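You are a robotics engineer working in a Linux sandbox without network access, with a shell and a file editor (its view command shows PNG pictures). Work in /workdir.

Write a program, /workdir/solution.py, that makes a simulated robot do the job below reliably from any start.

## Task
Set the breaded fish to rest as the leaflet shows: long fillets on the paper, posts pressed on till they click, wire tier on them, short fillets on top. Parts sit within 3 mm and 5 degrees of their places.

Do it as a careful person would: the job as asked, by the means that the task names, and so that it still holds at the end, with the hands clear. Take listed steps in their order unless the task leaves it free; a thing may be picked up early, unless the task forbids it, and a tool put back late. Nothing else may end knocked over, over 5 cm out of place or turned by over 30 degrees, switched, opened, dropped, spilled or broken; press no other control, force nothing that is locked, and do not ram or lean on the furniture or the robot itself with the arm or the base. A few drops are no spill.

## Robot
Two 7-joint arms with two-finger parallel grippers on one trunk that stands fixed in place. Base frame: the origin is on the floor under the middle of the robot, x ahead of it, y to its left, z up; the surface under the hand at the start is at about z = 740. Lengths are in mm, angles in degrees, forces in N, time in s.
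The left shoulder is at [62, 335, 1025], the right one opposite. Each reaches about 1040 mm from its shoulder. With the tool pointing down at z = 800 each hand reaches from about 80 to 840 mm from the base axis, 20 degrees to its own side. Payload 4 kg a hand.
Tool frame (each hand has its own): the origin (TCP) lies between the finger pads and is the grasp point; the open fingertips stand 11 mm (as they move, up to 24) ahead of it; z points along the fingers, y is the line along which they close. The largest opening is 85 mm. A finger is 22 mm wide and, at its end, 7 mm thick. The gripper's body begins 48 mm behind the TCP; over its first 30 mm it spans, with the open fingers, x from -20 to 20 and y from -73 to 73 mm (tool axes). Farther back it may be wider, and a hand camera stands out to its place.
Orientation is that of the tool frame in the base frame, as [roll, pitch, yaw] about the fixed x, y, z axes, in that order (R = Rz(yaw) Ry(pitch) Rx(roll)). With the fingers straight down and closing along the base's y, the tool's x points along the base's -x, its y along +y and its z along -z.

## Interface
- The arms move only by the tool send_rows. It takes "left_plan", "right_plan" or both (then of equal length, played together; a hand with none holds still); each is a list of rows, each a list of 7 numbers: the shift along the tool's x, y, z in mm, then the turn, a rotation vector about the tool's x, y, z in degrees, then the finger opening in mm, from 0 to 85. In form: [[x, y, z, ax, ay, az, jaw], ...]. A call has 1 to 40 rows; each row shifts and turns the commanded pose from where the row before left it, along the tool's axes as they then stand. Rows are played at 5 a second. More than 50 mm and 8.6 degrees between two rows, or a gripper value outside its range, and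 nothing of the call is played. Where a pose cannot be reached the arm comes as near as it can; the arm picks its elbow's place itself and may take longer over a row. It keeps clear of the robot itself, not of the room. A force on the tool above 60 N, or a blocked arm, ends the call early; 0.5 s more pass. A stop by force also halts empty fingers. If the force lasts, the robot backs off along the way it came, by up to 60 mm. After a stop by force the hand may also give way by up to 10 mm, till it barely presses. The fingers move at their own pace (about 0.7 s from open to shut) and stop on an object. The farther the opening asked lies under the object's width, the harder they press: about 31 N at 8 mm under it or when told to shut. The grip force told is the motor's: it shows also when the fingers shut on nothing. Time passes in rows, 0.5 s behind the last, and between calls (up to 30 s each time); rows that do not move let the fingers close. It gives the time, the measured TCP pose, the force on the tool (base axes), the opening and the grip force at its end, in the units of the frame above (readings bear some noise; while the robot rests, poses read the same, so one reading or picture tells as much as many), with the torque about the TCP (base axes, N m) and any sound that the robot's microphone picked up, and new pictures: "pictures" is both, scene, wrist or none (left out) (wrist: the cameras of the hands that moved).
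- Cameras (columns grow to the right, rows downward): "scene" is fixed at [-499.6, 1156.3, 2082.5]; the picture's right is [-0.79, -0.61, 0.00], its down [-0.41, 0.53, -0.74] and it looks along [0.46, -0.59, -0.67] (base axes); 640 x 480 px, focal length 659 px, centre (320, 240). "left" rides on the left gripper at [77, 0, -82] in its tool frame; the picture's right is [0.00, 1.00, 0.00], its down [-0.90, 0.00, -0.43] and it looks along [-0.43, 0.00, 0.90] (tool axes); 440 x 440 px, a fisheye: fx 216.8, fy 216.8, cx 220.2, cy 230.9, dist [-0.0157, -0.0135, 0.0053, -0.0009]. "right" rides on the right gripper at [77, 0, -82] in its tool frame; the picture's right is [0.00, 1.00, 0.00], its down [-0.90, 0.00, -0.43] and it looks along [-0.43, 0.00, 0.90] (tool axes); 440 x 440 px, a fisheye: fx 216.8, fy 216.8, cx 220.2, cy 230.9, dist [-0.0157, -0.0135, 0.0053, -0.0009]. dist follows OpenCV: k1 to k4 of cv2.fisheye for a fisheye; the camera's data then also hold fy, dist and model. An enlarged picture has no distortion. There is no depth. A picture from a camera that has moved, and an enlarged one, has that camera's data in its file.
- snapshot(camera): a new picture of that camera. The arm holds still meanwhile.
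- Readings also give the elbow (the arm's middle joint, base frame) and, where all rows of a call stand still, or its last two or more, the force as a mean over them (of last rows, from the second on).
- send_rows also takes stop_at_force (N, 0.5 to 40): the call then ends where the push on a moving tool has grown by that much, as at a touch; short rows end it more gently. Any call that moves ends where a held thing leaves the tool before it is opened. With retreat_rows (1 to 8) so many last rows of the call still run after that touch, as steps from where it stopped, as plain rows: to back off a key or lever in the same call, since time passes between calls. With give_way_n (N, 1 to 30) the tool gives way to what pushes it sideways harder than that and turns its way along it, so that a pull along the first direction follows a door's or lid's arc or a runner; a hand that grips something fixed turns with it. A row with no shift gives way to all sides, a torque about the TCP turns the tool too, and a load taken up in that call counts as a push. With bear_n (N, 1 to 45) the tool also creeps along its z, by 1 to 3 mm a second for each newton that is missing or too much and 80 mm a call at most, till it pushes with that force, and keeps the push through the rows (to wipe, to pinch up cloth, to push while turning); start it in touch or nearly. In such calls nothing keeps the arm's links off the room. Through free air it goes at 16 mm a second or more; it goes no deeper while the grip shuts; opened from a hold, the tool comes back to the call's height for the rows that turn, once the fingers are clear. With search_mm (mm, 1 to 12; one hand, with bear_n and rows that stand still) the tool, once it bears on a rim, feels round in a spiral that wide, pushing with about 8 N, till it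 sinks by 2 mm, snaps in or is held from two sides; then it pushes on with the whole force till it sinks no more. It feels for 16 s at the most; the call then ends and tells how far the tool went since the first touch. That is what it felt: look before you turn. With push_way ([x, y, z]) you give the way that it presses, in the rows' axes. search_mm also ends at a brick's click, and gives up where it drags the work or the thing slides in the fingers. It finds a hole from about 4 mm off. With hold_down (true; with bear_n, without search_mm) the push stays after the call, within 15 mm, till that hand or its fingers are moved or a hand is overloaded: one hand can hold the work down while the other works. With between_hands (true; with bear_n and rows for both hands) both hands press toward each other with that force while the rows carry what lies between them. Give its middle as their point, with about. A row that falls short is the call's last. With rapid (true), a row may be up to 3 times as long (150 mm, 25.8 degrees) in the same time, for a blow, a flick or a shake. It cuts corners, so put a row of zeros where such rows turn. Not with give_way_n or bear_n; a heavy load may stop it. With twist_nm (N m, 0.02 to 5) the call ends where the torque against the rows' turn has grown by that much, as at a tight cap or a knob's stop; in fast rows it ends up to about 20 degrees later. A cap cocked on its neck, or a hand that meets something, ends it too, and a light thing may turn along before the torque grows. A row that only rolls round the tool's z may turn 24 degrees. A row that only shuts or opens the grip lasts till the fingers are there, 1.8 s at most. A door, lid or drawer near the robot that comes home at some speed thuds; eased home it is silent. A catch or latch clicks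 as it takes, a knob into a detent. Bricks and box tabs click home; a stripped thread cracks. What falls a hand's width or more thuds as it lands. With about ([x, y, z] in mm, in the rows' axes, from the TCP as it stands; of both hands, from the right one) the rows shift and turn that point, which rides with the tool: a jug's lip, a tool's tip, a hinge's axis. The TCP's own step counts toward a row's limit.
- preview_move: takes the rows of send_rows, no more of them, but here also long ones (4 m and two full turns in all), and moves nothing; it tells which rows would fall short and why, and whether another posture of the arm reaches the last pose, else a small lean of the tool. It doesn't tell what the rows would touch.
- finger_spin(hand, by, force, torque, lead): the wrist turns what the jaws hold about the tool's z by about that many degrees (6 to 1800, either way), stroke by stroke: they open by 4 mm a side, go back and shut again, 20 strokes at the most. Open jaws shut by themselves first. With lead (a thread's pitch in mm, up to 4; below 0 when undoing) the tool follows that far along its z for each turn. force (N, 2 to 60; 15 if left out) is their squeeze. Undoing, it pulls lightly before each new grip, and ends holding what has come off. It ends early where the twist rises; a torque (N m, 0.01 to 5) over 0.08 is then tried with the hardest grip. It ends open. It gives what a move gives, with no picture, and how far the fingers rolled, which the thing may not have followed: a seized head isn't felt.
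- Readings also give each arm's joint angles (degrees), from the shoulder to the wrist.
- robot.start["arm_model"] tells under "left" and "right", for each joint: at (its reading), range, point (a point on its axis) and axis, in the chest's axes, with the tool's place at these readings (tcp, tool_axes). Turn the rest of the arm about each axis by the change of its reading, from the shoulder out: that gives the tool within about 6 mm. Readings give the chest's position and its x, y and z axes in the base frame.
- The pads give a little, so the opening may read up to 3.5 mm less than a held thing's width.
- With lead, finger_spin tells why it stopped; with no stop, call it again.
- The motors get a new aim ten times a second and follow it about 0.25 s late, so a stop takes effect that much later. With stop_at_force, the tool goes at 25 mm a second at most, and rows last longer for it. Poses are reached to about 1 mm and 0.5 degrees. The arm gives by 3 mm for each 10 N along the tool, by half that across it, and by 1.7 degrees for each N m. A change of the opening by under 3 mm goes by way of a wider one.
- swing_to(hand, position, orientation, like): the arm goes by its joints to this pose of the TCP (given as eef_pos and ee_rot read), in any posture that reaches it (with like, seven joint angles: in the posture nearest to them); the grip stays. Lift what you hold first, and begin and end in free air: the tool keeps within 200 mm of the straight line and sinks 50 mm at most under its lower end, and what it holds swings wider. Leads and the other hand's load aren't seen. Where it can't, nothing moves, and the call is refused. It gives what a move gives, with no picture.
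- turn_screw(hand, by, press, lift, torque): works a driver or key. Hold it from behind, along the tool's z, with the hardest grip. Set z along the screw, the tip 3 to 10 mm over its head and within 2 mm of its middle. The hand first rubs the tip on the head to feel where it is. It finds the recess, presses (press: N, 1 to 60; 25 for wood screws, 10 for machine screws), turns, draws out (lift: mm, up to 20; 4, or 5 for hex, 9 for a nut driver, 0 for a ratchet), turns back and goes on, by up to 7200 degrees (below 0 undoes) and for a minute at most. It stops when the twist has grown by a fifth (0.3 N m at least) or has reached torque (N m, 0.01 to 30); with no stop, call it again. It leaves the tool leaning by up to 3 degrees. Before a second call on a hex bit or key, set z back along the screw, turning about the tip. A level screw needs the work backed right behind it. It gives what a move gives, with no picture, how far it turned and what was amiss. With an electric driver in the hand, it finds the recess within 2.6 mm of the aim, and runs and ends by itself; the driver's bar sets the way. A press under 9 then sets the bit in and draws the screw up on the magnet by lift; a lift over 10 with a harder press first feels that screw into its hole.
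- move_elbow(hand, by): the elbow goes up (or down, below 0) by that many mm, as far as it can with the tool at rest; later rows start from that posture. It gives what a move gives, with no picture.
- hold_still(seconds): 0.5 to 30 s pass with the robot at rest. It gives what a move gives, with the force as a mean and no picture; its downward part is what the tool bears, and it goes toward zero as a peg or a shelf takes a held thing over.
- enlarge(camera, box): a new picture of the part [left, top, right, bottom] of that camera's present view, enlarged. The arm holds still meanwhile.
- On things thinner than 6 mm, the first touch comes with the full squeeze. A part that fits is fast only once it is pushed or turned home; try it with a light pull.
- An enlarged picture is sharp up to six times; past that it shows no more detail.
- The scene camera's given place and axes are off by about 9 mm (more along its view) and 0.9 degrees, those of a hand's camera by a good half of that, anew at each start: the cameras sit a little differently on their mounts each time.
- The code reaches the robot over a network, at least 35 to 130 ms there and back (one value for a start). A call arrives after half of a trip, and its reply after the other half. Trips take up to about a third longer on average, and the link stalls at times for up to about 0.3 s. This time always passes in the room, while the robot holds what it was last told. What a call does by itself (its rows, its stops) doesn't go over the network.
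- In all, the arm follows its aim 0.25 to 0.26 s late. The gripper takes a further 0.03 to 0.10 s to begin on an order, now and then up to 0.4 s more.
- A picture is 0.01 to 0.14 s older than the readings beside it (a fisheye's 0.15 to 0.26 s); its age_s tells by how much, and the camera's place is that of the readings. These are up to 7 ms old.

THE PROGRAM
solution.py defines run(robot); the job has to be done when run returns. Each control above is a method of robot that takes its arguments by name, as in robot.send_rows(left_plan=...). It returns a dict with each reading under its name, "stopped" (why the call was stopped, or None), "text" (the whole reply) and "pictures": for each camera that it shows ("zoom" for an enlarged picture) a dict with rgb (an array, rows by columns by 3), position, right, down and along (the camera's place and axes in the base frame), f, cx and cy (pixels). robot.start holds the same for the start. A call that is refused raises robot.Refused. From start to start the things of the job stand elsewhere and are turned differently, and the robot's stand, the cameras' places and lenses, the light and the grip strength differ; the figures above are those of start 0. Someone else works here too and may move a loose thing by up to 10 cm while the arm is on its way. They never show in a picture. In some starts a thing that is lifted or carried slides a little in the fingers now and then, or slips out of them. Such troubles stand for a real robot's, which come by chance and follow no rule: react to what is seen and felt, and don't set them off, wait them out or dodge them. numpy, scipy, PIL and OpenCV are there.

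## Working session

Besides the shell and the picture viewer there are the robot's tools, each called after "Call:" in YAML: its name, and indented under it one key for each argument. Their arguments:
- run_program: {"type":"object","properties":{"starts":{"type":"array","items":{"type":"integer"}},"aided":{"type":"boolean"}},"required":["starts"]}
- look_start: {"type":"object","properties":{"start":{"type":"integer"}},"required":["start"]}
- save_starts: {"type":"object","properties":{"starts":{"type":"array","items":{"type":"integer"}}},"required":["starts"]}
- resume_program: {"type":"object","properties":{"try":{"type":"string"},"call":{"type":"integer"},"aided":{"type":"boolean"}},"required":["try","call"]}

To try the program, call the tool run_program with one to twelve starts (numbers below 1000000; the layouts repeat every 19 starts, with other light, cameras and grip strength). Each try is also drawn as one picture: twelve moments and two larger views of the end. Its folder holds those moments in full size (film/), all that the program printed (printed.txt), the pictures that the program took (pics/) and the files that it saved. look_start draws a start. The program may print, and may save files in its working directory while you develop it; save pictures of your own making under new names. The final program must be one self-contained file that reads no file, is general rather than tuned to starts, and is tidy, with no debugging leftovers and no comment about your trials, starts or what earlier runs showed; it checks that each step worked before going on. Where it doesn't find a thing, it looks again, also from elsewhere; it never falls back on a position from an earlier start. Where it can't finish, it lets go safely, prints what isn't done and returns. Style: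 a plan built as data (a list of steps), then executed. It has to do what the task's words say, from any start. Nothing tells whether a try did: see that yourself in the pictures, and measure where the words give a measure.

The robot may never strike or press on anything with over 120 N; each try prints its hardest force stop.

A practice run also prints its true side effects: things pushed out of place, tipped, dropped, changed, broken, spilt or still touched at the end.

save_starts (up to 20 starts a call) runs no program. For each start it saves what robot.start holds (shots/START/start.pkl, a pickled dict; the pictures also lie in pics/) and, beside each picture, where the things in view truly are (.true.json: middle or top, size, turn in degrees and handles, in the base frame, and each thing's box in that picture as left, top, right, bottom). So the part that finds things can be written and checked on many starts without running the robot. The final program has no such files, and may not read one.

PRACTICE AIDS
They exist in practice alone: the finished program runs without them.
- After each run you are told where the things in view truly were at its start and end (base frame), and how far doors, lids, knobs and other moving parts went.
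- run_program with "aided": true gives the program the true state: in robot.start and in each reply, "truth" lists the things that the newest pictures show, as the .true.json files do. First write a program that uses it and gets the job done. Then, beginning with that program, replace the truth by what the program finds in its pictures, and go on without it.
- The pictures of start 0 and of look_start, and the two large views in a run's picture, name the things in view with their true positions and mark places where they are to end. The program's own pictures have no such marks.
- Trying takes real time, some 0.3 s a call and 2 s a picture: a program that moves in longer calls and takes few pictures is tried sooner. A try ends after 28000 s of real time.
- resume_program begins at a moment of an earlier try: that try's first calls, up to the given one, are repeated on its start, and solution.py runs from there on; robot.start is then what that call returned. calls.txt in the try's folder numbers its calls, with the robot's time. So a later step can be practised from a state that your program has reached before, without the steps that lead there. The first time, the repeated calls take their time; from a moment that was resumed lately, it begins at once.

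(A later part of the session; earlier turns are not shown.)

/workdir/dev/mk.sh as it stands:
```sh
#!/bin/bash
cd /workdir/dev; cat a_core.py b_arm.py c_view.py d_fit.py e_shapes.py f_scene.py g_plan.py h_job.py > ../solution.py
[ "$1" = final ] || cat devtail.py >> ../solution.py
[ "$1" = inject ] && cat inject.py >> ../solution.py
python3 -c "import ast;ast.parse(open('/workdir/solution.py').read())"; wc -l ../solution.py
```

```bash
cd /workdir/dev; cat h_job.py | tail -n +271; cat devtail.py inject.py; ./mk.sh final
```

```text
            tool, quality = fit([replace(FOOT, points=apply(load, FOOT.points))], arm.pose, views, (0, 1), 6.0)
            pose = tool @ load
        else:
            pose, quality = self.scene.refit(Thing(kind, arm.pose @ load), views, reach)
        if quality > kind.sure:
            self.held.load = inverse(arm.pose) @ pose

    def carry(self, spot, height):
        """Bring the load to a height over a spot on the pan."""
        self.go(self.held.arm, raised(self.over(spot), height))

    def over(self, spot):
        """The tool's pose that puts the load on a spot on the pan."""
        return self.scene.one(PAN).pose @ spot @ inverse(self.held.load)

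    def show(self, spot):
        """Hold the load high over a spot, and measure both it and the pan."""
        self.carry(spot, max(self.scene.ceiling - TABLE - spot[2, 3], NEAR))
        views = [self.held.arm.snapshot()]
        self.see_load(views)
        self.check_stand(self.held.arm, views)

    def let_go(self, place):
        """Open the fingers, lift the hand and note where the thing was left."""
        arm, thing = self.held.arm, self.held.thing
        thing.pose, thing.place, self.held = arm.pose @ self.held.load, place, None
        self.scene.things.append(thing)
        arm.grip(LET_GO[thing.kind])
        arm.move(raised(arm.aim, NEAR), pace=15.0)
        return thing

    # -- fillets

    def drag(self, fillet, move):
        """Slide a fillet along with a fingertip on its back."""
        arm, step = move.arm, (self.scene.one(PAN).pose @ move.spot - fillet.pose)[:3, 3]
        if self.approach(fillet, move):
            if not arm.lower(40.0, 3.0)["stopped"]:
                raise Lost("the fingers did not find the fillet")
            start, count = arm.pose, int(np.linalg.norm(step) / 4.0) + 1
            arm.bear(4.0, [step * max(i, 0) / count for i in range(-2, count + 1)])
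            fillet.pose = shift(*(arm.pose - start)[:2, 3]) @ fillet.pose
            arm.move(raised(arm.aim, 2 * NEAR), pace=20.0)
            arm.grip(OPEN)
            self.watch(fillet, arm)

    def move_fillet(self, fillet, move, place):
        arm = move.arm
        if not move.jaw:
            return self.drag(fillet, move)
        if not self.take(fillet, move):
            return
        self.show(move.spot)
        self.carry(move.spot, 20.0)
        self.see_load([arm.snapshot()])
        arm.ease(self.over(move.spot), (13.0, 8.0, 4.0))
        if not arm.lower(12.0, 3.0)["stopped"]:
            raise Lost("the fillet did not come to rest where it should")
        self.let_go(place if move.final else None)
        fillet.laid += move.final
        fillet.pose = flat(*fillet.pose[:2, 3], TABLE + move.spot[2, 3], yaw_of(fillet.pose))
        arm.jaw = OPEN
        arm.move(raised(arm.aim, 25.0))
        self.watch(fillet, arm)

    def sits(self, fillet, slack):
        """Whether a fillet is where it belongs, with more to spare the less often it has been laid."""
        if not fillet:
            return False
        distance, angle = mismatch(fillet.pose, self.scene.one(PAN).pose @ self.scene.spot(fillet.kind, fillet.place))
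        return distance < min(1.1 + 0.3 * fillet.laid + slack, 2.5) and angle < 3.2

    def lay_fillet(self, kind, place, slack=0.0):
        if not self.sits(self.scene.one(kind, place), slack):
            move, fillet = self.choose(kind, place)
            self.move_fillet(fillet, move, place)
        return self.sits(self.scene.one(kind, place), slack)

    def check_fillets(self, kind):
        """Look once more at a whole layer, and lay again what has moved."""
        pan = self.scene.one(PAN)
        arm = min(self.arms, key=lambda each: apart(each.aim, pan.pose))
        views = self.side_views(arm, apply(pan.pose, self.scene.spot(kind, 0)[2, 3] * UP), (220, 270))
        self.check_stand(arm, views)
        for fillet in self.scene.all(kind):
            if not self.scene.follow(fillet, views):
                raise self.give_up(fillet)
        return all(self.lay_fillet(kind, place, 0.7) for place in range(len(SLOTS)))

    def make_room(self):
        """Take short fillets that the stand would hem in over to the tray."""
        scene = self.scene
        stand = [(POST, number) for number in range(len(STUDS))] + [(TIER, 0)]
        built = Scene(Thing(kind, scene.one(PAN).pose @ scene.spot(kind, place), place) for kind, place in stand)
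        built.things += scene.all(PAN, TRAY, LEAFLET, SHORT)
        for fillet in scene.all(SHORT):
            middle = fillet.pose[:3, 3]
            near = scene.one(PAN).covers(middle, 250, 190) and not scene.one(TRAY).covers(middle, 157, 170)
            if near and not Planner(built, self.arms, fillet).best(3):
                planner = Planner(scene, self.arms, fillet)
                move = planner.aside() or planner.drag()
                if move:
                    self.move_fillet(fillet, move, None)
                    return False
        return True

    # -- posts

    def push_home(self, stud):
        """Lower the held post on its stud and press. True once it has clicked, or holds against a light pull."""
        arm, seat = self.held.arm, self.over(stud)
        self.carry(stud, 32.0)
        arm.ease(seat, (26.0, 21.0, 18.0))
        told = arm.lower(24.0, 4.0)["text"]
        if arm.pose[2, 3] > seat[2, 3] + 6.0:
            told += arm.bear(12.0, np.zeros((5, 3)), search_mm=6.0)["text"]
        for force in (18.0, 28.0):
            if "snap" not in told and arm.pose[2, 3] < seat[2, 3] + 6.0:
                told += arm.bear(force, np.zeros((4, 3)))["text"]
        return "snap" in told or bool(arm.lower(-6.0, 2.5)["stopped"])

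    def press_post(self, place):
        move, post = self.choose(POST, place)
        if not self.take(post, move):
            return False
        for _ in range(3):
            self.show(shift(*(-0.8 * move.spot[:2, 3])) @ move.spot)
            if self.push_home(move.spot):
                self.let_go(place)
                post.pose = self.scene.one(PAN).pose @ move.spot
                return True
        raise Trouble("a post did not click")

    # -- the tier

    def seat_tier(self):
        """One hand carries the tier by a handle while the other one watches its far end."""
        move, tier = self.choose(TIER, 0)
        arm, other = move.arm, self.other(move.arm)
        if not self.take(tier, move):
            return False
        near, far = (np.array([side * np.sign(move.grip[0, 3]) * 140.0, 0.0, 36.0]) for side in (1, -1))
        self.held.load = self.held.load @ shift(*near) @ turn(y=DROOP * np.sign(far[0])) @ shift(*-near)
        self.carry(move.spot, NEAR)
        views = self.side_views(other, apply(arm.pose @ self.held.load, far), (220, 280))
        self.see_load(views + [arm.snapshot()], 14.0)
        arm.move(raised(self.over(move.spot), 36.0), pace=10.0)
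        self.see_load([other.snapshot(), arm.snapshot()])
        arm.ease(self.over(move.spot), (31.0, 27.0, 24.0))
        arm.lower(30.0, 6.0)
        self.let_go(0)
        seat = self.scene.one(PAN).pose @ move.spot
        tier.pose, quality = self.scene.refit(Thing(TIER, seat), [other.snapshot(), arm.snapshot()], 12.0)
        if quality < TIER.sure:
            raise self.give_up(tier)
        distance, angle = mismatch(tier.pose, seat)
        if distance > 3.5 or angle > 1.5:
            return False
        tier.pose = flat(*tier.pose[:2, 3], seat[2, 3], yaw_of(tier.pose))
        return True

    # -- ending and recovering

    def hands_clear(self):
        self.go(self.arms[0], OVERLOOK)
        return True

    def recover(self):
        """Put back what is held, open the fingers and lift the hands."""
        held = self.held
        if held and held.arm.width > held.thing.kind.width - 7.0:
            origin = held.thing.pose
            with suppress(Trouble, held.arm.robot.Refused):
                self.go(held.arm, raised(origin, 25.0) @ inverse(held.load))
            held.arm.lower(held.arm.pose[2, 3] - TABLE - 15.0, 4.0)
            self.let_go(None)
        self.lost, self.held = self.lost or bool(self.held), None
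        for arm in self.arms:
            if arm.pose[2, 3] < self.scene.ceiling + 25.0:
                arm.grip(arm.width + 8.0 * (arm.jaw < arm.width - 3.0))
                arm.move(raised(arm.aim, self.scene.ceiling + 30.0 - arm.pose[2, 3]), pace=20.0)


@dataclass
class Step:
    aim: str
    action: object
    arguments: tuple = ()
    tries: int = 12


PLAN = [
    Step("get the arms ready", Job.get_ready),
    Step("find the pan, the tray and the leaflet", Job.find_fixtures, tries=3),
    *(Step(f"calibrate camera {number + 1} on the pan", Job.calibrate_camera, (number,), 4) for number in range(2)),
    Step("find the parts", Job.find_parts, tries=2),
    *(Step(f"lay long fillet {place + 1} on the paper", Job.lay_fillet, (LONG, place)) for place in range(4)),
    Step("make room round the pan", Job.make_room),
    *(Step(f"press post {place + 1} on till it clicks", Job.press_post, (place,)) for place in range(4)),
    Step("check the long fillets", Job.check_fillets, (LONG,)),
    Step("set the wire tier on the posts", Job.seat_tier),
    *(Step(f"lay short fillet {place + 1} on the tier", Job.lay_fillet, (SHORT, place)) for place in range(4)),
    Step("check the short fillets", Job.check_fillets, (SHORT,)),
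    Step("take the hands away", Job.hands_clear),
]


def carry_out(job, step, refused):
    """Try a step till its aim is met. Returns whether it is."""
    for _ in range(step.tries):
        try:
            if job.lost and step.action is not Job.find_parts:
                job.find_parts()
            if step.action(job, *step.arguments):
                return True
        except (Trouble, refused) as trouble:
            print(f"{step.aim}: {trouble}")
            job.lost |= isinstance(trouble, Lost)
            with suppress(Trouble, refused):
                job.recover()
    return False


def run(robot):
    job = Job(robot)
    for number, step in enumerate(PLAN):
        if not carry_out(job, step, robot.Refused):
            with suppress(Trouble, robot.Refused):
                job.hands_clear()
            print(f"Not done: {step.aim}, and the {len(PLAN) - number - 1} steps after it.")
            return
    print("The fish is set to rest.")


# ======== development only
import pickle as _pickle, time as _time, traceback as _tb
class Recorder:
    def __init__(self, robot):
        self._r=robot; self.start=robot.start; self.Refused=robot.Refused; self.log=[('start',{},self._pack(robot.start),'')]; self.tag=''; self.notes=[]
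    def _pack(self,r):
        r=dict(r)
        r['pictures']={c:{**p,'rgb':cv2.imencode('.png',np.ascontiguousarray(p['rgb']))[1].tobytes()} for c,p in (r.get('pictures') or {}).items()}
        return r
    def __getattr__(self,n):
        f=getattr(self._r,n)
        def g(**k):
            r=f(**k); self.log.append((n,k,self._pack(r),self.tag)); return r
        return g
    def save(self): _pickle.dump(self.log,open('log.pkl','wb')); _pickle.dump(self.notes,open('notes.pkl','wb'))
_run=run
def run(robot):
    robot=Recorder(robot)
    def simple(x):
        if isinstance(x,Thing): return ('Thing',x.kind.name,x.pose.copy(),x.place)
        if isinstance(x,Move): return ('Move',x.arm.side,x.grip,x.jaw,x.spot,x.cost,x.final)
        if isinstance(x,Kind): return x.name
        if isinstance(x,Arm): return x.side
        if isinstance(x,View): return ('View',x.call)
        if isinstance(x,(list,tuple)): return [simple(y) for y in x]
        return x
    v0=View.__init__
    def v1(self,*a): v0(self,*a); self.call=len(robot.log)-1
    View.__init__=v1
    jobs=[]
    def spy(cls,name,state=False):
        f=getattr(cls,name)
        def g(self,*a,**k):
            if cls is Job and not jobs: jobs.append(self)
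            before=simple(a); c0=len(robot.log)-1; out='raised'; t0=_time.process_time()
            if state: robot.tag=name
            try:
                r=f(self,*a,**k); out=simple(r); return r
            except Exception as e:
                out='raised '+repr(e); raise
            finally:
                j=jobs[0] if jobs else None
                robot.notes.append(dict(name=name,calls=(c0,len(robot.log)-1),args=before,out=out,cpu=_time.process_time()-t0,
                    things=simple(j.scene.things) if j else None,held=j and j.held and (j.held.arm.side,j.held.thing.kind.name,j.held.load.copy()),mounts=j and {a.side:a.eye.copy() for a in j.arms}))
        setattr(cls,name,g); return f,g
    for st in PLAN:
        n=st.action.__name__
        if n!='g' and getattr(Job,n).__name__!='g': spy(Job,n,True)
        if n!='g': st.action=getattr(Job,n)
    for n in ('choose','take','see_load','let_go','check_stand','views_round','watch','drag','recover','approach','push_home','side_views'):
        if hasattr(Job,n): spy(Job,n)
    for n in ('find_large','admit','take_stock'): spy(Scene,n)
    f0=fit; fits=[]
    def f1(parts,pose,views,*a,**k):
        r=f0(parts,pose,views,*a,**k); fits.append((len(robot.log)-1,[v.call for v in views],r[0],r[1])); return r
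    globals()['fit']=f1; robot.notes.append(dict(name='fits',calls=(0,0),args=[],out=fits,cpu=0,things=None,held=None,mounts=None))
    c0=calibrate
    def c1(arm,views,pan):
        r=c0(arm,views,pan); robot.notes.append(dict(name='calibrate',calls=(len(robot.log)-1,)*2,args=[arm.side,len(views)],out=r,cpu=0,things=None,held=None,mounts=None)); return r
    globals()['calibrate']=c1
    try: _run(robot)
    except Exception: _tb.print_exc(file=__import__('sys').stdout)
    finally: robot.save(); print('calls',len(robot.log),'pics',sum(len(x[2]['pictures']) for x in robot.log),'t',robot.log[-1][2]['time'],'cpu',round(_time.process_time()))

# ======== development only: drops on purpose
_carry=Job.carry; _count={}
def _drop(self,spot,height):
    kind=self.held.thing.kind; arm=self.held.arm
    if not hasattr(self,'rng'):
        self.rng=np.random.default_rng(int(abs(arm.robot.start['left_eef_pos'][0]*977+arm.robot.start['right_eef_pos'][1]*131+arm.robot.start['pictures']['left']['f']*1e4)))
        self.when={k:int(self.rng.integers(1,5)) for k in (LONG,SHORT,POST)}; self.when[TIER]=0
    if arm.pose[2,3]-self.held.thing.pose[2,3]<90 and apart(arm.pose@self.held.load,self.held.thing.pose)<8 and self.held.thing.place is None:
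        _count[kind]=_count.get(kind,0)+1
        if _count[kind]==self.when[kind]:
            share=self.rng.uniform(-.2,1.0); goal=raised(self.over(spot),height); glide=arm.glide
            def cutshort(poses):
                glide(poses[:max(1,int(len(poses)*share))])
                print('DROP',kind.name,(arm.pose@self.held.load)[:3,3].round(),'call',len(arm.robot.log))
                jaw=arm.jaw; arm.grip(kind.width+8); arm.play([arm.aim]*3); arm.grip(jaw); arm.play([arm.aim]*3)
                raise Trouble('dropped on purpose')
            arm.glide=cutshort
            try: self.go(arm,goal)
            finally: del arm.glide
    return _carry(self,spot,height)
Job.carry=_drop
1617 ../solution.py
```

Call:
run_program:
  starts: [200,201,202,203,204,205,206,207,208,209]
  aided: false

```text
start 200: the program ran to its end; ended at 1300 s after 628 calls; force stops 0; side effects: none; picture: runs/018_start200/film.png
truly, at the start (base frame, mm): lined resting pan middle [635.0, -1.0, 750.0], turned -94.0 degrees; upper wire tier middle [759.0, 378.0, 769.0], turned 172.0 degrees; long breaded fillet middle [676.0, -248.0, 762.0], turned -87.0 degrees; long breaded fillet middle [668.0, -316.0, 762.0], turned 88.0 degrees; long breaded fillet middle [676.0, -384.0, 762.0], turned -92.0 degrees; long breaded fillet middle [668.0, -452.0, 762.0], turned 93.0 degrees; short breaded fillet middle [462.0, -149.0, 750.0], turned 172.0 degrees; short breaded fillet middle [495.0, -301.0, 762.0], turned -50.0 degrees; short breaded fillet middle [529.0, -384.0, 762.0], turned -92.0 degrees; short breaded fillet middle [565.0, -548.0, 750.0], turned -79.0 degrees; rack post middle [545.0, 313.0, 784.0], turned -142.0 degrees; rack post middle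 [446.0, 142.0, 776.0], turned 9.0 degrees; rack post middle [809.0, 9.0, 776.0], turned 45.0 degrees; rack post middle [662.0, 214.0, 784.0], turned 161.0 degrees; black dredging tray middle [610.0, -350.0, 756.0], turned -90.0 degrees; white drying board middle [630.0, 343.0, 750.0], turned -88.0 degrees
truly, at the end (base frame, mm): lined resting pan middle [635.0, -1.0, 750.0], turned -93.0 degrees; upper wire tier middle [635.0, -2.0, 824.0], turned 86.0 degrees; long breaded fillet middle [633.0, -30.0, 757.0], turned -93.0 degrees; long breaded fillet middle [638.0, 28.0, 757.0], turned -93.0 degrees; long breaded fillet middle [640.0, 91.0, 757.0], turned -93.0 degrees; long breaded fillet middle [630.0, -90.0, 757.0], turned -94.0 degrees; short breaded fillet middle [630.0, -92.0, 819.0], turned -94.0 degrees; short breaded fillet middle [642.0, 89.0, 819.0], turned -93.0 degrees; short breaded fillet middle [638.0, 30.0, 819.0], turned -93.0 degrees; short breaded fillet middle [633.0, -31.0, 819.0], turned -93.0 degrees; rack post middle [544.0, -135.0, 783.0], turned 170.0 degrees; rack post middle [561.0, 144.0, 783.0], turned 6.0 degrees; rack post middle [710.0, -146.0, 783.0], turned 41.0 degrees; rack post middle [727.0, 134.0, 783.0], turned 158.0 degrees; black dredging tray middle [610.0, -350.0, 756.0], turned -90.0 degrees; white drying board middle [630.0, 343.0, 750.0], turned -88.0 degrees
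lay long fillet 4 on the paper: the right arm was stopped: stopped in row 7 (right hand): the held thing left the tool; the commanded pose is now the measured one
The fish is set to rest.

start 201: the program ran to its end; ended at 1705 s after 798 calls; force stops 0; side effects: none; picture: runs/018_start201/film.png
truly, at the start (base frame, mm): lined resting pan middle [565.0, 5.0, 750.0], turned -90.0 degrees; upper wire tier middle [538.0, 418.0, 769.0], turned -177.0 degrees; long breaded fillet middle [626.0, -248.0, 762.0], turned -87.0 degrees; long breaded fillet middle [618.0, -316.0, 762.0], turned 88.0 degrees; long breaded fillet middle [626.0, -384.0, 762.0], turned -92.0 degrees; long breaded fillet middle [625.0, -467.0, 762.0], turned 92.0 degrees; short breaded fillet middle [452.0, -258.0, 762.0], turned 67.0 degrees; short breaded fillet middle [394.0, -128.0, 750.0], turned 36.0 degrees; short breaded fillet middle [443.0, -547.0, 750.0], turned 127.0 degrees; short breaded fillet middle [471.0, -452.0, 762.0], turned 93.0 degrees; rack post middle [401.0, 153.0, 776.0], turned 15.0 degrees; rack post middle [427.0, -22.0, 776.0], turned 79.0 degrees; rack post middle [741.0, 173.0, 776.0], turned 168.0 degrees; rack post middle [476.0, 292.0, 784.0], turned -152.0 degrees; black dredging tray middle [560.0, -350.0, 756.0], turned -90.0 degrees; white drying board middle [586.0, 353.0, 750.0], turned -88.0 degrees
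truly, at the end (base frame, mm): lined resting pan middle [565.0, 5.0, 750.0], turned -90.0 degrees; upper wire tier middle [565.0, 4.0, 824.0], turned -90.0 degrees; long breaded fillet middle [564.0, -25.0, 757.0], turned -89.0 degrees; long breaded fillet middle [565.0, 96.0, 757.0], turned -90.0 degrees; long breaded fillet middle [565.0, 36.0, 757.0], turned -90.0 degrees; long breaded fillet middle [566.0, -85.0, 757.0], turned -90.0 degrees; short breaded fillet middle [565.0, 35.0, 819.0], turned -90.0 degrees; short breaded fillet middle [566.0, -85.0, 819.0], turned -90.0 degrees; short breaded fillet middle [566.0, -25.0, 819.0], turned -90.0 degrees; short breaded fillet middle [564.0, 94.0, 819.0], turned -90.0 degrees; rack post middle [482.0, 145.0, 783.0], turned 15.0 degrees; rack post middle [648.0, -135.0, 783.0], turned 65.0 degrees; rack post middle [648.0, 145.0, 783.0], turned 167.0 degrees; rack post middle [482.0, -135.0, 783.0], turned 163.0 degrees; black dredging tray middle [560.0, -350.0, 756.0], turned -90.0 degrees; white drying board middle [586.0, 353.0, 750.0], turned -88.0 degrees
lay long fillet 4 on the paper: the right arm was stopped: stopped in row 10 (right hand): the held thing left the tool; the commanded pose is now the measured one
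lay long fillet 4 on the paper: the right arm was stopped: stopped in row 8 (right hand): the held thing left the tool; the commanded pose is now the measured one
lay short fillet 2 on the tier: the right arm was stopped: stopped in row 38 (right hand): the held thing left the tool; the commanded pose is now the measured one
The fish is set to rest.

start 202: the program ran to its end; ended at 1095 s after 548 calls; force stops 0; side effects: none; picture: runs/018_start202/film.png
truly, at the start (base frame, mm): lined resting pan middle [468.0, 71.0, 750.0], turned -163.0 degrees; upper wire tier middle [463.0, 557.0, 769.0], turned 79.0 degrees; long breaded fillet middle [526.0, -148.0, 762.0], turned -87.0 degrees; long breaded fillet middle [518.0, -216.0, 762.0], turned 88.0 degrees; long breaded fillet middle [525.0, -361.0, 762.0], turned -93.0 degrees; long breaded fillet middle [501.0, -431.0, 750.0], turned -93.0 degrees; short breaded fillet middle [391.0, -122.0, 762.0], turned 96.0 degrees; short breaded fillet middle [371.0, -216.0, 762.0], turned 88.0 degrees; short breaded fillet middle [379.0, -284.0, 762.0], turned -92.0 degrees; short breaded fillet middle [349.0, -374.0, 762.0], turned -113.0 degrees; rack post middle [473.0, 319.0, 784.0], turned -144.0 degrees; rack post middle [376.0, 360.0, 784.0], turned 102.0 degrees; rack post middle [296.0, 252.0, 776.0], turned 74.0 degrees; rack post middle [652.0, 371.0, 776.0], turned -33.0 degrees; black dredging tray middle [460.0, -250.0, 756.0], turned -90.0 degrees; resting stand leaflet middle [787.0, 218.0, 873.0], turned -93.0 degrees
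truly, at the end (base frame, mm): lined resting pan middle [468.0, 71.0, 750.0], turned -163.0 degrees; upper wire tier middle [470.0, 70.0, 824.0], turned 17.0 degrees; long breaded fillet middle [497.0, 80.0, 757.0], turned -163.0 degrees; long breaded fillet middle [554.0, 98.0, 757.0], turned -163.0 degrees; long breaded fillet middle [440.0, 63.0, 757.0], turned -163.0 degrees; long breaded fillet middle [383.0, 47.0, 757.0], turned -162.0 degrees; short breaded fillet middle [440.0, 62.0, 819.0], turned -163.0 degrees; short breaded fillet middle [555.0, 98.0, 819.0], turned -163.0 degrees; short breaded fillet middle [498.0, 81.0, 819.0], turned -163.0 degrees; short breaded fillet middle [383.0, 44.0, 819.0], turned -164.0 degrees; rack post middle [626.0, 33.0, 783.0], turned -172.0 degrees; rack post middle [310.0, 110.0, 783.0], turned 62.0 degrees; rack post middle [358.0, -49.0, 783.0], turned 56.0 degrees; rack post middle [578.0, 191.0, 783.0], turned -46.0 degrees; white drying board middle [448.0, 452.0, 750.0], turned -88.0 degrees; black dredging tray middle [460.0, -250.0, 756.0], turned -90.0 degrees
lay short fillet 3 on the tier: the right arm was stopped: stopped in row 2 (right hand): the held thing left the tool; the commanded pose is now the measured one
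The fish is set to rest.

start 203: the program ran to its end; ended at 843 s after 430 calls; force stops 0; side effects: none; picture: runs/018_start203/film.png
truly, at the start (base frame, mm): lined resting pan middle [458.0, 140.0, 750.0], turned -180.0 degrees; upper wire tier middle [577.0, 554.0, 769.0], turned 146.0 degrees; long breaded fillet middle [576.0, -148.0, 762.0], turned -87.0 degrees; long breaded fillet middle [615.0, -36.0, 750.0], turned -100.0 degrees; long breaded fillet middle [576.0, -284.0, 762.0], turned -92.0 degrees; long breaded fillet middle [568.0, -352.0, 762.0], turned 93.0 degrees; short breaded fillet middle [429.0, -148.0, 762.0], turned -87.0 degrees; short breaded fillet middle [421.0, -216.0, 762.0], turned 88.0 degrees; short breaded fillet middle [429.0, -284.0, 762.0], turned -92.0 degrees; short breaded fillet middle [410.0, -359.0, 762.0], turned -125.0 degrees; rack post middle [535.0, 288.0, 776.0], turned -126.0 degrees; rack post middle [663.0, 225.0, 776.0], turned -175.0 degrees; rack post middle [376.0, 358.0, 784.0], turned 1.0 degrees; rack post middle [655.0, 287.0, 776.0], turned -53.0 degrees; black dredging tray middle [510.0, -250.0, 756.0], turned -90.0 degrees; white drying board middle [526.0, 459.0, 750.0], turned -89.0 degrees
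truly, at the end (base frame, mm): lined resting pan middle [459.0, 140.0, 750.0], turned -180.0 degrees; upper wire tier middle [459.0, 139.0, 824.0], turned -180.0 degrees; long breaded fillet middle [428.0, 140.0, 757.0], turned -180.0 degrees; long breaded fillet middle [370.0, 139.0, 757.0], turned 180.0 degrees; long breaded fillet middle [548.0, 141.0, 757.0], turned -180.0 degrees; long breaded fillet middle [489.0, 140.0, 757.0], turned 180.0 degrees; short breaded fillet middle [549.0, 140.0, 819.0], turned -180.0 degrees; short breaded fillet middle [488.0, 140.0, 819.0], turned -180.0 degrees; short breaded fillet middle [430.0, 140.0, 819.0], turned -179.0 degrees; short breaded fillet middle [369.0, 139.0, 819.0], turned -180.0 degrees; rack post middle [318.0, 222.0, 783.0], turned -141.0 degrees; rack post middle [599.0, 57.0, 783.0], turned 171.0 degrees; rack post middle [319.0, 56.0, 783.0], turned -44.0 degrees; rack post middle [598.0, 223.0, 783.0], turned -52.0 degrees; white drying board middle [526.0, 459.0, 750.0], turned -89.0 degrees; black dredging tray middle [510.0, -250.0, 756.0], turned -90.0 degrees
The fish is set to rest.

start 204: the program ran to its end; ended at 1061 s after 540 calls; force stops 0; side effects: none; picture: runs/018_start204/film.png
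truly, at the start (base frame, mm): lined resting pan middle [563.0, 126.0, 750.0], turned -180.0 degrees; upper wire tier middle [660.0, 478.0, 769.0], turned 174.0 degrees; long breaded fillet middle [661.0, -176.0, 762.0], turned 83.0 degrees; long breaded fillet middle [668.0, -266.0, 762.0], turned 88.0 degrees; long breaded fillet middle [667.0, -83.0, 750.0], turned -68.0 degrees; long breaded fillet middle [668.0, -402.0, 762.0], turned 93.0 degrees; short breaded fillet middle [529.0, -198.0, 762.0], turned -87.0 degrees; short breaded fillet middle [418.0, -387.0, 750.0], turned 4.0 degrees; short breaded fillet middle [526.0, -300.0, 762.0], turned 130.0 degrees; short breaded fillet middle [587.0, -489.0, 750.0], turned -123.0 degrees; rack post middle [651.0, 284.0, 784.0], turned -19.0 degrees; rack post middle [432.0, 268.0, 776.0], turned -143.0 degrees; rack post middle [760.0, -4.0, 776.0], turned 125.0 degrees; rack post middle [426.0, 348.0, 776.0], turned 23.0 degrees; black dredging tray middle [610.0, -300.0, 756.0], turned -90.0 degrees
truly, at the end (base frame, mm): lined resting pan middle [562.0, 126.0, 750.0], turned -180.0 degrees; upper wire tier middle [562.0, 127.0, 824.0], turned -179.0 degrees; long breaded fillet middle [473.0, 125.0, 757.0], turned -180.0 degrees; long breaded fillet middle [532.0, 126.0, 757.0], turned -180.0 degrees; long breaded fillet middle [652.0, 127.0, 757.0], turned -180.0 degrees; long breaded fillet middle [593.0, 126.0, 757.0], turned -180.0 degrees; short breaded fillet middle [653.0, 126.0, 819.0], turned -179.0 degrees; short breaded fillet middle [472.0, 126.0, 819.0], turned 180.0 degrees; short breaded fillet middle [593.0, 127.0, 819.0], turned -180.0 degrees; short breaded fillet middle [531.0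, 126.0, 819.0], turned -180.0 degrees; rack post middle [702.0, 210.0, 783.0], turned -19.0 degrees; rack post middle [423.0, 42.0, 783.0], turned -172.0 degrees; rack post middle [703.0, 44.0, 783.0], turned 126.0 degrees; rack post middle [422.0, 208.0, 783.0], turned 9.0 degrees; black dredging tray middle [610.0, -300.0, 756.0], turned -90.0 degrees; white drying board middle [627.0, 399.0, 750.0], turned -89.0 degrees
The fish is set to rest.

start 205: the program ran to its end; ended at 1080 s after 535 calls; force stops 0; side effects: none; picture: runs/018_start205/film.png
truly, at the start (base frame, mm): lined resting pan middle [594.0, 155.0, 750.0], turned -88.0 degrees; upper wire tier middle [621.0, 577.0, 769.0], turned 153.0 degrees; long breaded fillet middle [626.0, -98.0, 762.0], turned -87.0 degrees; long breaded fillet middle [641.0, -166.0, 762.0], turned -83.0 degrees; long breaded fillet middle [592.0, -399.0, 750.0], turned 91.0 degrees; long breaded fillet middle [638.0, -299.0, 762.0], turned -94.0 degrees; short breaded fillet middle [422.0, -104.0, 762.0], turned 5.0 degrees; short breaded fillet middle [392.0, 44.0, 750.0], turned 62.0 degrees; short breaded fillet middle [473.0, -216.0, 762.0], turned -61.0 degrees; short breaded fillet middle [449.0, -392.0, 750.0], turned 127.0 degrees; rack post middle [368.0, 417.0, 776.0], turned 121.0 degrees; rack post middle [739.0, 319.0, 776.0], turned 171.0 degrees; rack post middle [407.0, 273.0, 776.0], turned 94.0 degrees; rack post middle [380.0, 346.0, 776.0], turned -42.0 degrees; black dredging tray middle [560.0, -200.0, 756.0], turned -90.0 degrees
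truly, at the end (base frame, mm): lined resting pan middle [594.0, 155.0, 750.0], turned -88.0 degrees; upper wire tier middle [593.0, 155.0, 824.0], turned 92.0 degrees; long breaded fillet middle [590.0, 245.0, 757.0], turned -87.0 degrees; long breaded fillet middle [596.0, 125.0, 757.0], turned -87.0 degrees; long breaded fillet middle [598.0, 65.0, 757.0], turned -88.0 degrees; long breaded fillet middle [593.0, 185.0, 757.0], turned -87.0 degrees; short breaded fillet middle [598.0, 65.0, 819.0], turned -87.0 degrees; short breaded fillet middle [593.0, 184.0, 819.0], turned -87.0 degrees; short breaded fillet middle [590.0, 245.0, 819.0], turned -87.0 degrees; short breaded fillet middle [595.0, 125.0, 819.0], turned -87.0 degrees; rack post middle [517.0, 11.0, 783.0], turned 63.0 degrees; rack post middle [671.0, 298.0, 783.0], turned 173.0 degrees; rack post middle [505.0, 291.0, 783.0], turned 96.0 degrees; rack post middle [683.0, 18.0, 783.0], turned -69.0 degrees; white drying board middle [567.0, 504.0, 750.0], turned -93.0 degrees; black dredging tray middle [560.0, -200.0, 756.0], turned -90.0 degrees
The fish is set to rest.

start 206: the program ran to its end; ended at 1029 s after 539 calls; force stops 0; side effects: none; picture: runs/018_start206/film.png
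truly, at the start (base frame, mm): lined resting pan middle [457.0, 100.0, 750.0], turned -179.0 degrees; upper wire tier middle [543.0, 565.0, 769.0], turned -12.0 degrees; long breaded fillet middle [534.0, -98.0, 762.0], turned -88.0 degrees; long breaded fillet middle [526.0, -166.0, 762.0], turned 87.0 degrees; long breaded fillet middle [533.0, -234.0, 762.0], turned -93.0 degrees; long breaded fillet middle [524.0, -302.0, 762.0], turned 92.0 degrees; short breaded fillet middle [399.0, -72.0, 762.0], turned -94.0 degrees; short breaded fillet middle [372.0, -141.0, 762.0], turned -87.0 degrees; short breaded fillet middle [386.0, -233.0, 762.0], turned -93.0 degrees; short breaded fillet middle [377.0, -301.0, 762.0], turned 92.0 degrees; rack post middle [520.0, 253.0, 776.0], turned -76.0 degrees; rack post middle [551.0, 298.0, 776.0], turned -104.0 degrees; rack post middle [469.0, 252.0, 776.0], turned -157.0 degrees; rack post middle [646.0, 244.0, 776.0], turned -5.0 degrees; black dredging tray middle [467.0, -200.0, 756.0], turned -91.0 degrees; resting stand leaflet middle [794.0, 114.0, 873.0], turned -86.0 degrees
truly, at the end (base frame, mm): lined resting pan middle [458.0, 100.0, 750.0], turned -179.0 degrees; upper wire tier middle [457.0, 101.0, 824.0], turned 1.0 degrees; long breaded fillet middle [488.0, 100.0, 757.0], turned -179.0 degrees; long breaded fillet middle [369.0, 98.0, 757.0], turned -179.0 degrees; long breaded fillet middle [427.0, 100.0, 757.0], turned -178.0 degrees; long breaded fillet middle [547.0, 103.0, 757.0], turned -179.0 degrees; short breaded fillet middle [368.0, 98.0, 819.0], turned -179.0 degrees; short breaded fillet middle [428.0, 100.0, 819.0], turned -179.0 degrees; short breaded fillet middle [547.0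, 102.0, 819.0], turned -179.0 degrees; short breaded fillet middle [488.0, 101.0, 819.0], turned -179.0 degrees; rack post middle [596.0, 186.0, 783.0], turned -73.0 degrees; rack post middle [316.0, 180.0, 783.0], turned -125.0 degrees; rack post middle [319.0, 14.0, 783.0], turned 159.0 degrees; rack post middle [599.0, 20.0, 783.0], turned -9.0 degrees; white drying board middle [454.0, 507.0, 750.0], turned -84.0 degrees; black dredging tray middle [467.0, -200.0, 756.0], turned -91.0 degrees
lay long fillet 4 on the paper: the right arm was stopped: stopped in row 7 (right hand): the held thing left the tool; the commanded pose is now the measured one
The fish is set to rest.

start 207: the program ran to its end; ended at 1098 s after 512 calls; force stops 0; side effects: none; picture: runs/018_start207/film.png
truly, at the start (base frame, mm): lined resting pan middle [566.0, 53.0, 750.0], turned -92.0 degrees; upper wire tier middle [613.0, 484.0, 769.0], turned -30.0 degrees; long breaded fillet middle [645.0, -203.0, 762.0], turned -88.0 degrees; long breaded fillet middle [618.0, -266.0, 762.0], turned 88.0 degrees; long breaded fillet middle [626.0, -334.0, 762.0], turned -92.0 degrees; long breaded fillet middle [679.0, -480.0, 750.0], turned -93.0 degrees; short breaded fillet middle [479.0, -198.0, 762.0], turned -87.0 degrees; short breaded fillet middle [471.0, -266.0, 762.0], turned 88.0 degrees; short breaded fillet middle [369.0, -259.0, 750.0], turned -170.0 degrees; short breaded fillet middle [489.0, -419.0, 762.0], turned 109.0 degrees; rack post middle [383.0, 60.0, 776.0], turned -120.0 degrees; rack post middle [735.0, 223.0, 776.0], turned 13.0 degrees; rack post middle [722.0, -13.0, 776.0], turned -47.0 degrees; rack post middle [529.0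, 227.0, 762.0], turned -20.0 degrees; black dredging tray middle [560.0, -300.0, 756.0], turned -90.0 degrees; white drying board middle [564.0, 405.0, 750.0], turned -85.0 degrees
truly, at the end (base frame, mm): lined resting pan middle [566.0, 53.0, 750.0], turned -92.0 degrees; upper wire tier middle [566.0, 53.0, 824.0], turned -92.0 degrees; long breaded fillet middle [566.0, 84.0, 757.0], turned -91.0 degrees; long breaded fillet middle [565.0, 23.0, 757.0], turned -91.0 degrees; long breaded fillet middle [569.0, 143.0, 757.0], turned -91.0 degrees; long breaded fillet middle [563.0, -36.0, 757.0], turned -91.0 degrees; short breaded fillet middle [568.0, 142.0, 819.0], turned -92.0 degrees; short breaded fillet middle [567.0, 82.0, 819.0], turned -92.0 degrees; short breaded fillet middle [564.0, -38.0, 819.0], turned -91.0 degrees; short breaded fillet middle [566.0, 22.0, 819.0], turned -91.0 degrees; rack post middle [487.0, 195.0, 783.0], turned -122.0 degrees; rack post middle [479.0, -85.0, 783.0], turned -18.0 degrees; rack post middle [645.0, -89.0, 783.0], turned -48.0 degrees; rack post middle [653.0, 191.0, 783.0], turned 38.0 degrees; black dredging tray middle [560.0, -300.0, 756.0], turned -90.0 degrees; white drying board middle [564.0, 405.0, 750.0], turned -85.0 degrees
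The fish is set to rest.

start 208: the program ran to its end; ended at 1037 s after 520 calls; force stops 0; side effects: none; picture: runs/018_start208/film.png
truly, at the start (base frame, mm): lined resting pan middle [560.0, 101.0, 750.0], turned -93.0 degrees; upper wire tier middle [543.0, 519.0, 769.0], turned 39.0 degrees; long breaded fillet middle [576.0, -148.0, 762.0], turned -87.0 degrees; long breaded fillet middle [568.0, -216.0, 762.0], turned 88.0 degrees; long breaded fillet middle [576.0, -284.0, 762.0], turned -92.0 degrees; long breaded fillet middle [568.0, -352.0, 762.0], turned 93.0 degrees; short breaded fillet middle [399.0, -166.0, 762.0], turned -37.0 degrees; short breaded fillet middle [417.0, -267.0, 762.0], turned 112.0 degrees; short breaded fillet middle [484.0, -453.0, 750.0], turned 173.0 degrees; short breaded fillet middle [421.0, -352.0, 762.0], turned 93.0 degrees; rack post middle [633.0, 314.0, 784.0], turned 108.0 degrees; rack post middle [342.0, 257.0, 776.0], turned -30.0 degrees; rack post middle [465.0, 321.0, 784.0], turned -43.0 degrees; rack post middle [363.0, 197.0, 776.0], turned -46.0 degrees; white drying board middle [519.0, 440.0, 750.0], turned -92.0 degrees; black dredging tray middle [510.0, -250.0, 756.0], turned -90.0 degrees
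truly, at the end (base frame, mm): lined resting pan middle [560.0, 101.0, 750.0], turned -93.0 degrees; upper wire tier middle [561.0, 100.0, 824.0], turned 87.0 degrees; long breaded fillet middle [564.0, 191.0, 757.0], turned -93.0 degrees; long breaded fillet middle [558.0, 70.0, 757.0], turned -94.0 degrees; long breaded fillet middle [561.0, 132.0, 757.0], turned -93.0 degrees; long breaded fillet middle [555.0, 12.0, 757.0], turned -93.0 degrees; short breaded fillet middle [566.0, 191.0, 819.0], turned -93.0 degrees; short breaded fillet middle [559.0, 71.0, 819.0], turned -93.0 degrees; short breaded fillet middle [556.0, 11.0, 819.0], turned -93.0 degrees; short breaded fillet middle [562.0, 130.0, 819.0], turned -93.0 degrees; rack post middle [650.0, 236.0, 783.0], turned 106.0 degrees; rack post middle [469.0, -34.0, 783.0], turned -63.0 degrees; rack post middle [485.0, 245.0, 783.0], turned -47.0 degrees; rack post middle [635.0, -43.0, 783.0], turned -79.0 degrees; white drying board middle [519.0, 440.0, 750.0], turned -92.0 degrees; black dredging tray middle [510.0, -250.0, 756.0], turned -90.0 degrees
lay short fillet 3 on the tier: the right arm was stopped: stopped in row 7 (right hand): the held thing left the tool; the commanded pose is now the measured one
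The fish is set to rest.

start 209: the program ran to its end; ended at 1069 s after 524 calls; force stops 0; side effects: none; picture: runs/018_start209/film.png
truly, at the start (base frame, mm): lined resting pan middle [465.0, 55.0, 750.0], turned -90.0 degrees; upper wire tier middle [440.0, 467.0, 769.0], turned 79.0 degrees; long breaded fillet middle [526.0, -198.0, 762.0], turned -87.0 degrees; long breaded fillet middle [518.0, -266.0, 762.0], turned 88.0 degrees; long breaded fillet middle [549.0, -483.0, 750.0], turned 77.0 degrees; long breaded fillet middle [506.0, -366.0, 762.0], turned 91.0 degrees; short breaded fillet middle [298.0, -116.0, 750.0], turned -64.0 degrees; short breaded fillet middle [371.0, -266.0, 762.0], turned 88.0 degrees; short breaded fillet middle [379.0, -334.0, 762.0], turned -92.0 degrees; short breaded fillet middle [355.0, -422.0, 762.0], turned 103.0 degrees; rack post middle [264.0, 334.0, 776.0], turned -131.0 degrees; rack post middle [282.0, -51.0, 776.0], turned 117.0 degrees; rack post middle [333.0, 161.0, 776.0], turned -170.0 degrees; rack post middle [611.0, 199.0, 776.0], turned -102.0 degrees; black dredging tray middle [460.0, -300.0, 756.0], turned -90.0 degrees; white drying board middle [465.0, 384.0, 750.0], turned -87.0 degrees
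truly, at the end (base frame, mm): lined resting pan middle [465.0, 55.0, 750.0], turned -90.0 degrees; upper wire tier middle [465.0, 56.0, 824.0], turned 90.0 degrees; long breaded fillet middle [464.0, 24.0, 757.0], turned -90.0 degrees; long breaded fillet middle [465.0, 86.0, 757.0], turned -90.0 degrees; long breaded fillet middle [465.0, -35.0, 757.0], turned -89.0 degrees; long breaded fillet middle [465.0, 145.0, 757.0], turned -90.0 degrees; short breaded fillet middle [465.0, -34.0, 819.0], turned -90.0 degrees; short breaded fillet middle [465.0, 86.0, 819.0], turned -89.0 degrees; short breaded fillet middle [466.0, 145.0, 819.0], turned -90.0 degrees; short breaded fillet middle [465.0, 26.0, 819.0], turned -90.0 degrees; rack post middle [382.0, -85.0, 783.0], turned 169.0 degrees; rack post middle [548.0, -85.0, 783.0], turned 88.0 degrees; rack post middle [382.0, 195.0, 783.0], turned -170.0 degrees; rack post middle [548.0, 195.0, 783.0], turned -102.0 degrees; black dredging tray middle [460.0, -300.0, 756.0], turned -90.0 degrees; white drying board middle [465.0, 384.0, 750.0], turned -87.0 degrees
The fish is set to rest.
```

```bash
cd /workdir; ls runs | tail -30; cp solution.py /workdir/dev/solution_018.py; cp -r dev /tmp/dev_bak_018; ls runs/018_start200; cat runs/018_start200/printed.txt | head
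```

```text
016_start100
016_start102
016_start103
016_start104
016_start105
016_start106
016_start108
016_start111
016_start112
016_start113
016_start95
016_start96
017_start104
017_start114
017_start116
017_start118
017_start119
017_start122
017_start127
017_start129
018_start200
018_start201
018_start202
018_start203
018_start204
018_start205
018_start206
018_start207
018_start208
018_start209
calls.txt
film
film.png
pics
printed.txt
solution.py
lay long fillet 4 on the paper: the right arm was stopped: stopped in row 7 (right hand): the held thing left the tool; the commanded pose is now the measured one
The fish is set to rest.
```

View /workdir/runs/018_start201/film.png

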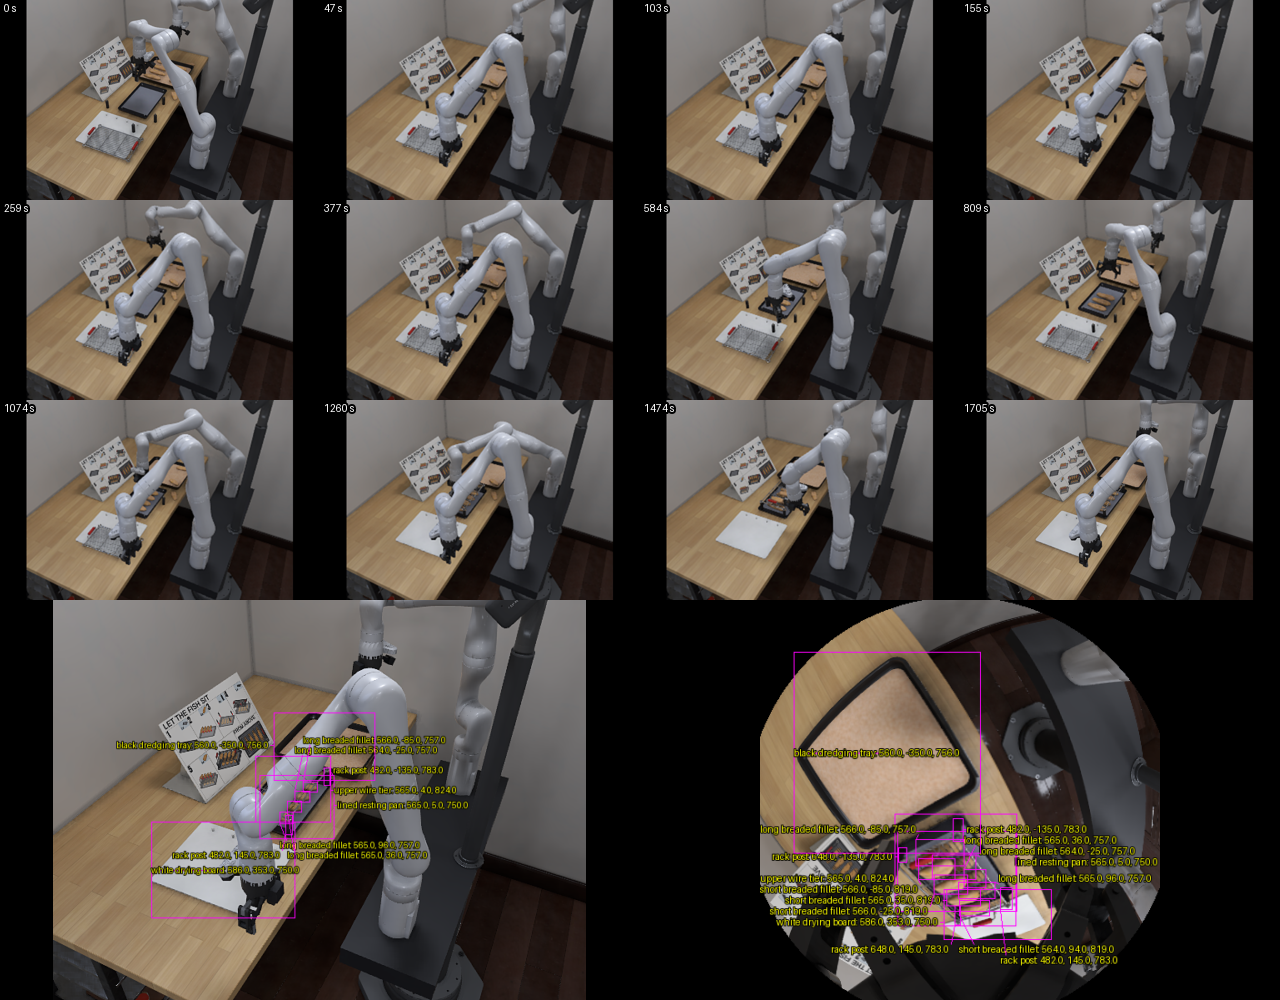

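```bash
cd /workdir/dev; cat > t_truth.py <<'EOF'
"""End errors from the true places reported after a run (typed into a table)."""
import sys, numpy as np
def judge(name, text):
    rows=[[float(v) for v in part.split()] for part in text.split(';')]
    pan,tier,longs,shorts,posts=rows[0],rows[1],rows[2:6],rows[6:10],rows[10:14]
    def local(p,yaw):
        a=np.radians(yaw); d=np.array(p[:2])-pan[:2]
        return np.array([d[0]*np.cos(a)+d[1]*np.sin(a),-d[0]*np.sin(a)+d[1]*np.cos(a)])
    wrap=lambda a:(a+180)%360-180
    best=None
    for yaw in pan[2]+np.linspace(-.5,.5,11):   # the pan's turn is told in whole degrees: take it from the posts
        e=sum(np.sum((np.abs(local(p,yaw))-[140,83])**2) for p in posts)
        if best is None or e<best[0]: best=(e,yaw)
    yaw=best[1]
    def layer(fs):
        l=sorted((local(f,yaw).tolist()+[wrap(f[2]-yaw)] for f in fs))
        return max(np.hypot(p[0]-s,p[1]) for p,s in zip(l,(-90,-30,30,90))),max(abs(p[2]) for p in l)
    t=np.linalg.norm(local(tier,yaw)),abs((tier[2]-yaw+90)%180-90)
    p=max(np.linalg.norm(np.abs(local(p,yaw))-[140,83]) for p in posts)
    print(name,'long %.1f mm %.1f deg'%layer(longs),'| short %.1f mm %.1f deg'%layer(shorts),'| tier %.1f mm %.1f deg'%t,'| posts %.1f mm'%p)
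for line in open(sys.argv[1]):
    if line.strip(): judge(*line.split(':'))
EOF
cat > truth018.txt <<'EOF'
200:635 -1 -93;635 -2 86;633 -30 -93;638 28 -93;640 91 -93;630 -90 -94;630 -92 -94;642 89 -93;638 30 -93;633 -31 -93;544 -135;561 144;710 -146;727 134
201:565 5 -90;565 4 -90;564 -25 -89;565 96 -90;565 36 -90;566 -85 -90;565 35 -90;566 -85 -90;566 -25 -90;564 94 -90;482 145;648 -135;648 145;482 -135
202:468 71 -163;470 70 17;497 80 -163;554 98 -163;440 63 -163;383 47 -162;440 62 -163;555 98 -163;498 81 -163;383 44 -164;626 33;310 110;358 -49;578 191
203:459 140 -180;459 139 -180;428 140 -180;370 139 180;548 141 -180;489 140 180;549 140 -180;488 140 -180;430 140 -179;369 139 -180;318 222;599 57;319 56;598 223
204:562 126 -180;562 127 -179;473 125 -180;532 126 -180;652 127 -180;593 126 -180;653 126 -179;472 126 180;593 127 -180;531 126 -180;702 210;423 42;703 44;422 208
205:594 155 -88;593 155 92;590 245 -87;596 125 -87;598 65 -88;593 185 -87;598 65 -87;593 184 -87;590 245 -87;595 125 -87;517 11;671 298;505 291;683 18
206:458 100 -179;457 101 1;488 100 -179;369 98 -179;427 100 -178;547 103 -179;368 98 -179;428 100 -179;547 102 -179;488 101 -179;596 186;316 180;319 14;599 20
207:566 53 -92;566 53 -92;566 84 -91;565 23 -91;569 143 -91;563 -36 -91;568 142 -92;567 82 -92;564 -38 -91;566 22 -91;487 195;479 -85;645 -89;653 191
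208:560 101 -93;561 100 87;564 191 -93;558 70 -94;561 132 -93;555 12 -93;566 191 -93;559 71 -93;556 11 -93;562 130 -93;650 236;469 -34;485 245;635 -43
209:465 55 -90;465 56 90;464 24 -90;465 86 -90;465 -35 -89;465 145 -90;465 -34 -90;465 86 -89;466 145 -90;465 26 -90;382 -85;548 -85;382 195;548 195
EOF
python3 t_truth.py truth018.txt; cat ../runs/018_start201/calls.txt | sed -n '1,8p'; grep -n "left the tool" ../runs/018_start20*/calls.txt | cut -c1-220
```

```text
200 long 2.2 mm 0.5 deg | short 1.6 mm 0.5 deg | tier 1.0 mm 0.5 deg | posts 0.8 mm
201 long 1.0 mm 1.0 deg | short 1.4 mm 0.0 deg | tier 1.0 mm 0.0 deg | posts 0.0 mm
202 long 2.4 mm 1.1 deg | short 1.8 mm 0.9 deg | tier 2.2 mm 0.1 deg | posts 0.7 mm
203 long 1.2 mm 0.2 deg | short 1.0 mm 0.8 deg | tier 1.0 mm 0.2 deg | posts 0.9 mm
204 long 1.1 mm 0.4 deg | short 1.3 mm 0.6 deg | tier 1.0 mm 0.6 deg | posts 0.6 mm
205 long 0.7 mm 0.6 deg | short 1.0 mm 0.6 deg | tier 1.0 mm 0.4 deg | posts 0.7 mm
206 long 1.5 mm 0.8 deg | short 1.0 mm 0.2 deg | tier 1.4 mm 0.2 deg | posts 0.8 mm
207 long 1.3 mm 0.6 deg | short 1.3 mm 0.6 deg | tier 0.0 mm 0.4 deg | posts 0.4 mm
208 long 1.2 mm 0.8 deg | short 1.0 mm 0.2 deg | tier 1.4 mm 0.2 deg | posts 0.7 mm
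209 long 1.4 mm 1.0 deg | short 1.0 mm 1.0 deg | tier 1.0 mm 0.0 deg | posts 0.0 mm
1 1.5 s move_elbow
2 8.1 s send_rows
3 14.6 s send_rows
4 20.7 s send_rows
5 20.8 s snapshot
6 28.2 s send_rows
7 28.3 s snapshot
8 31.2 s send_rows
```

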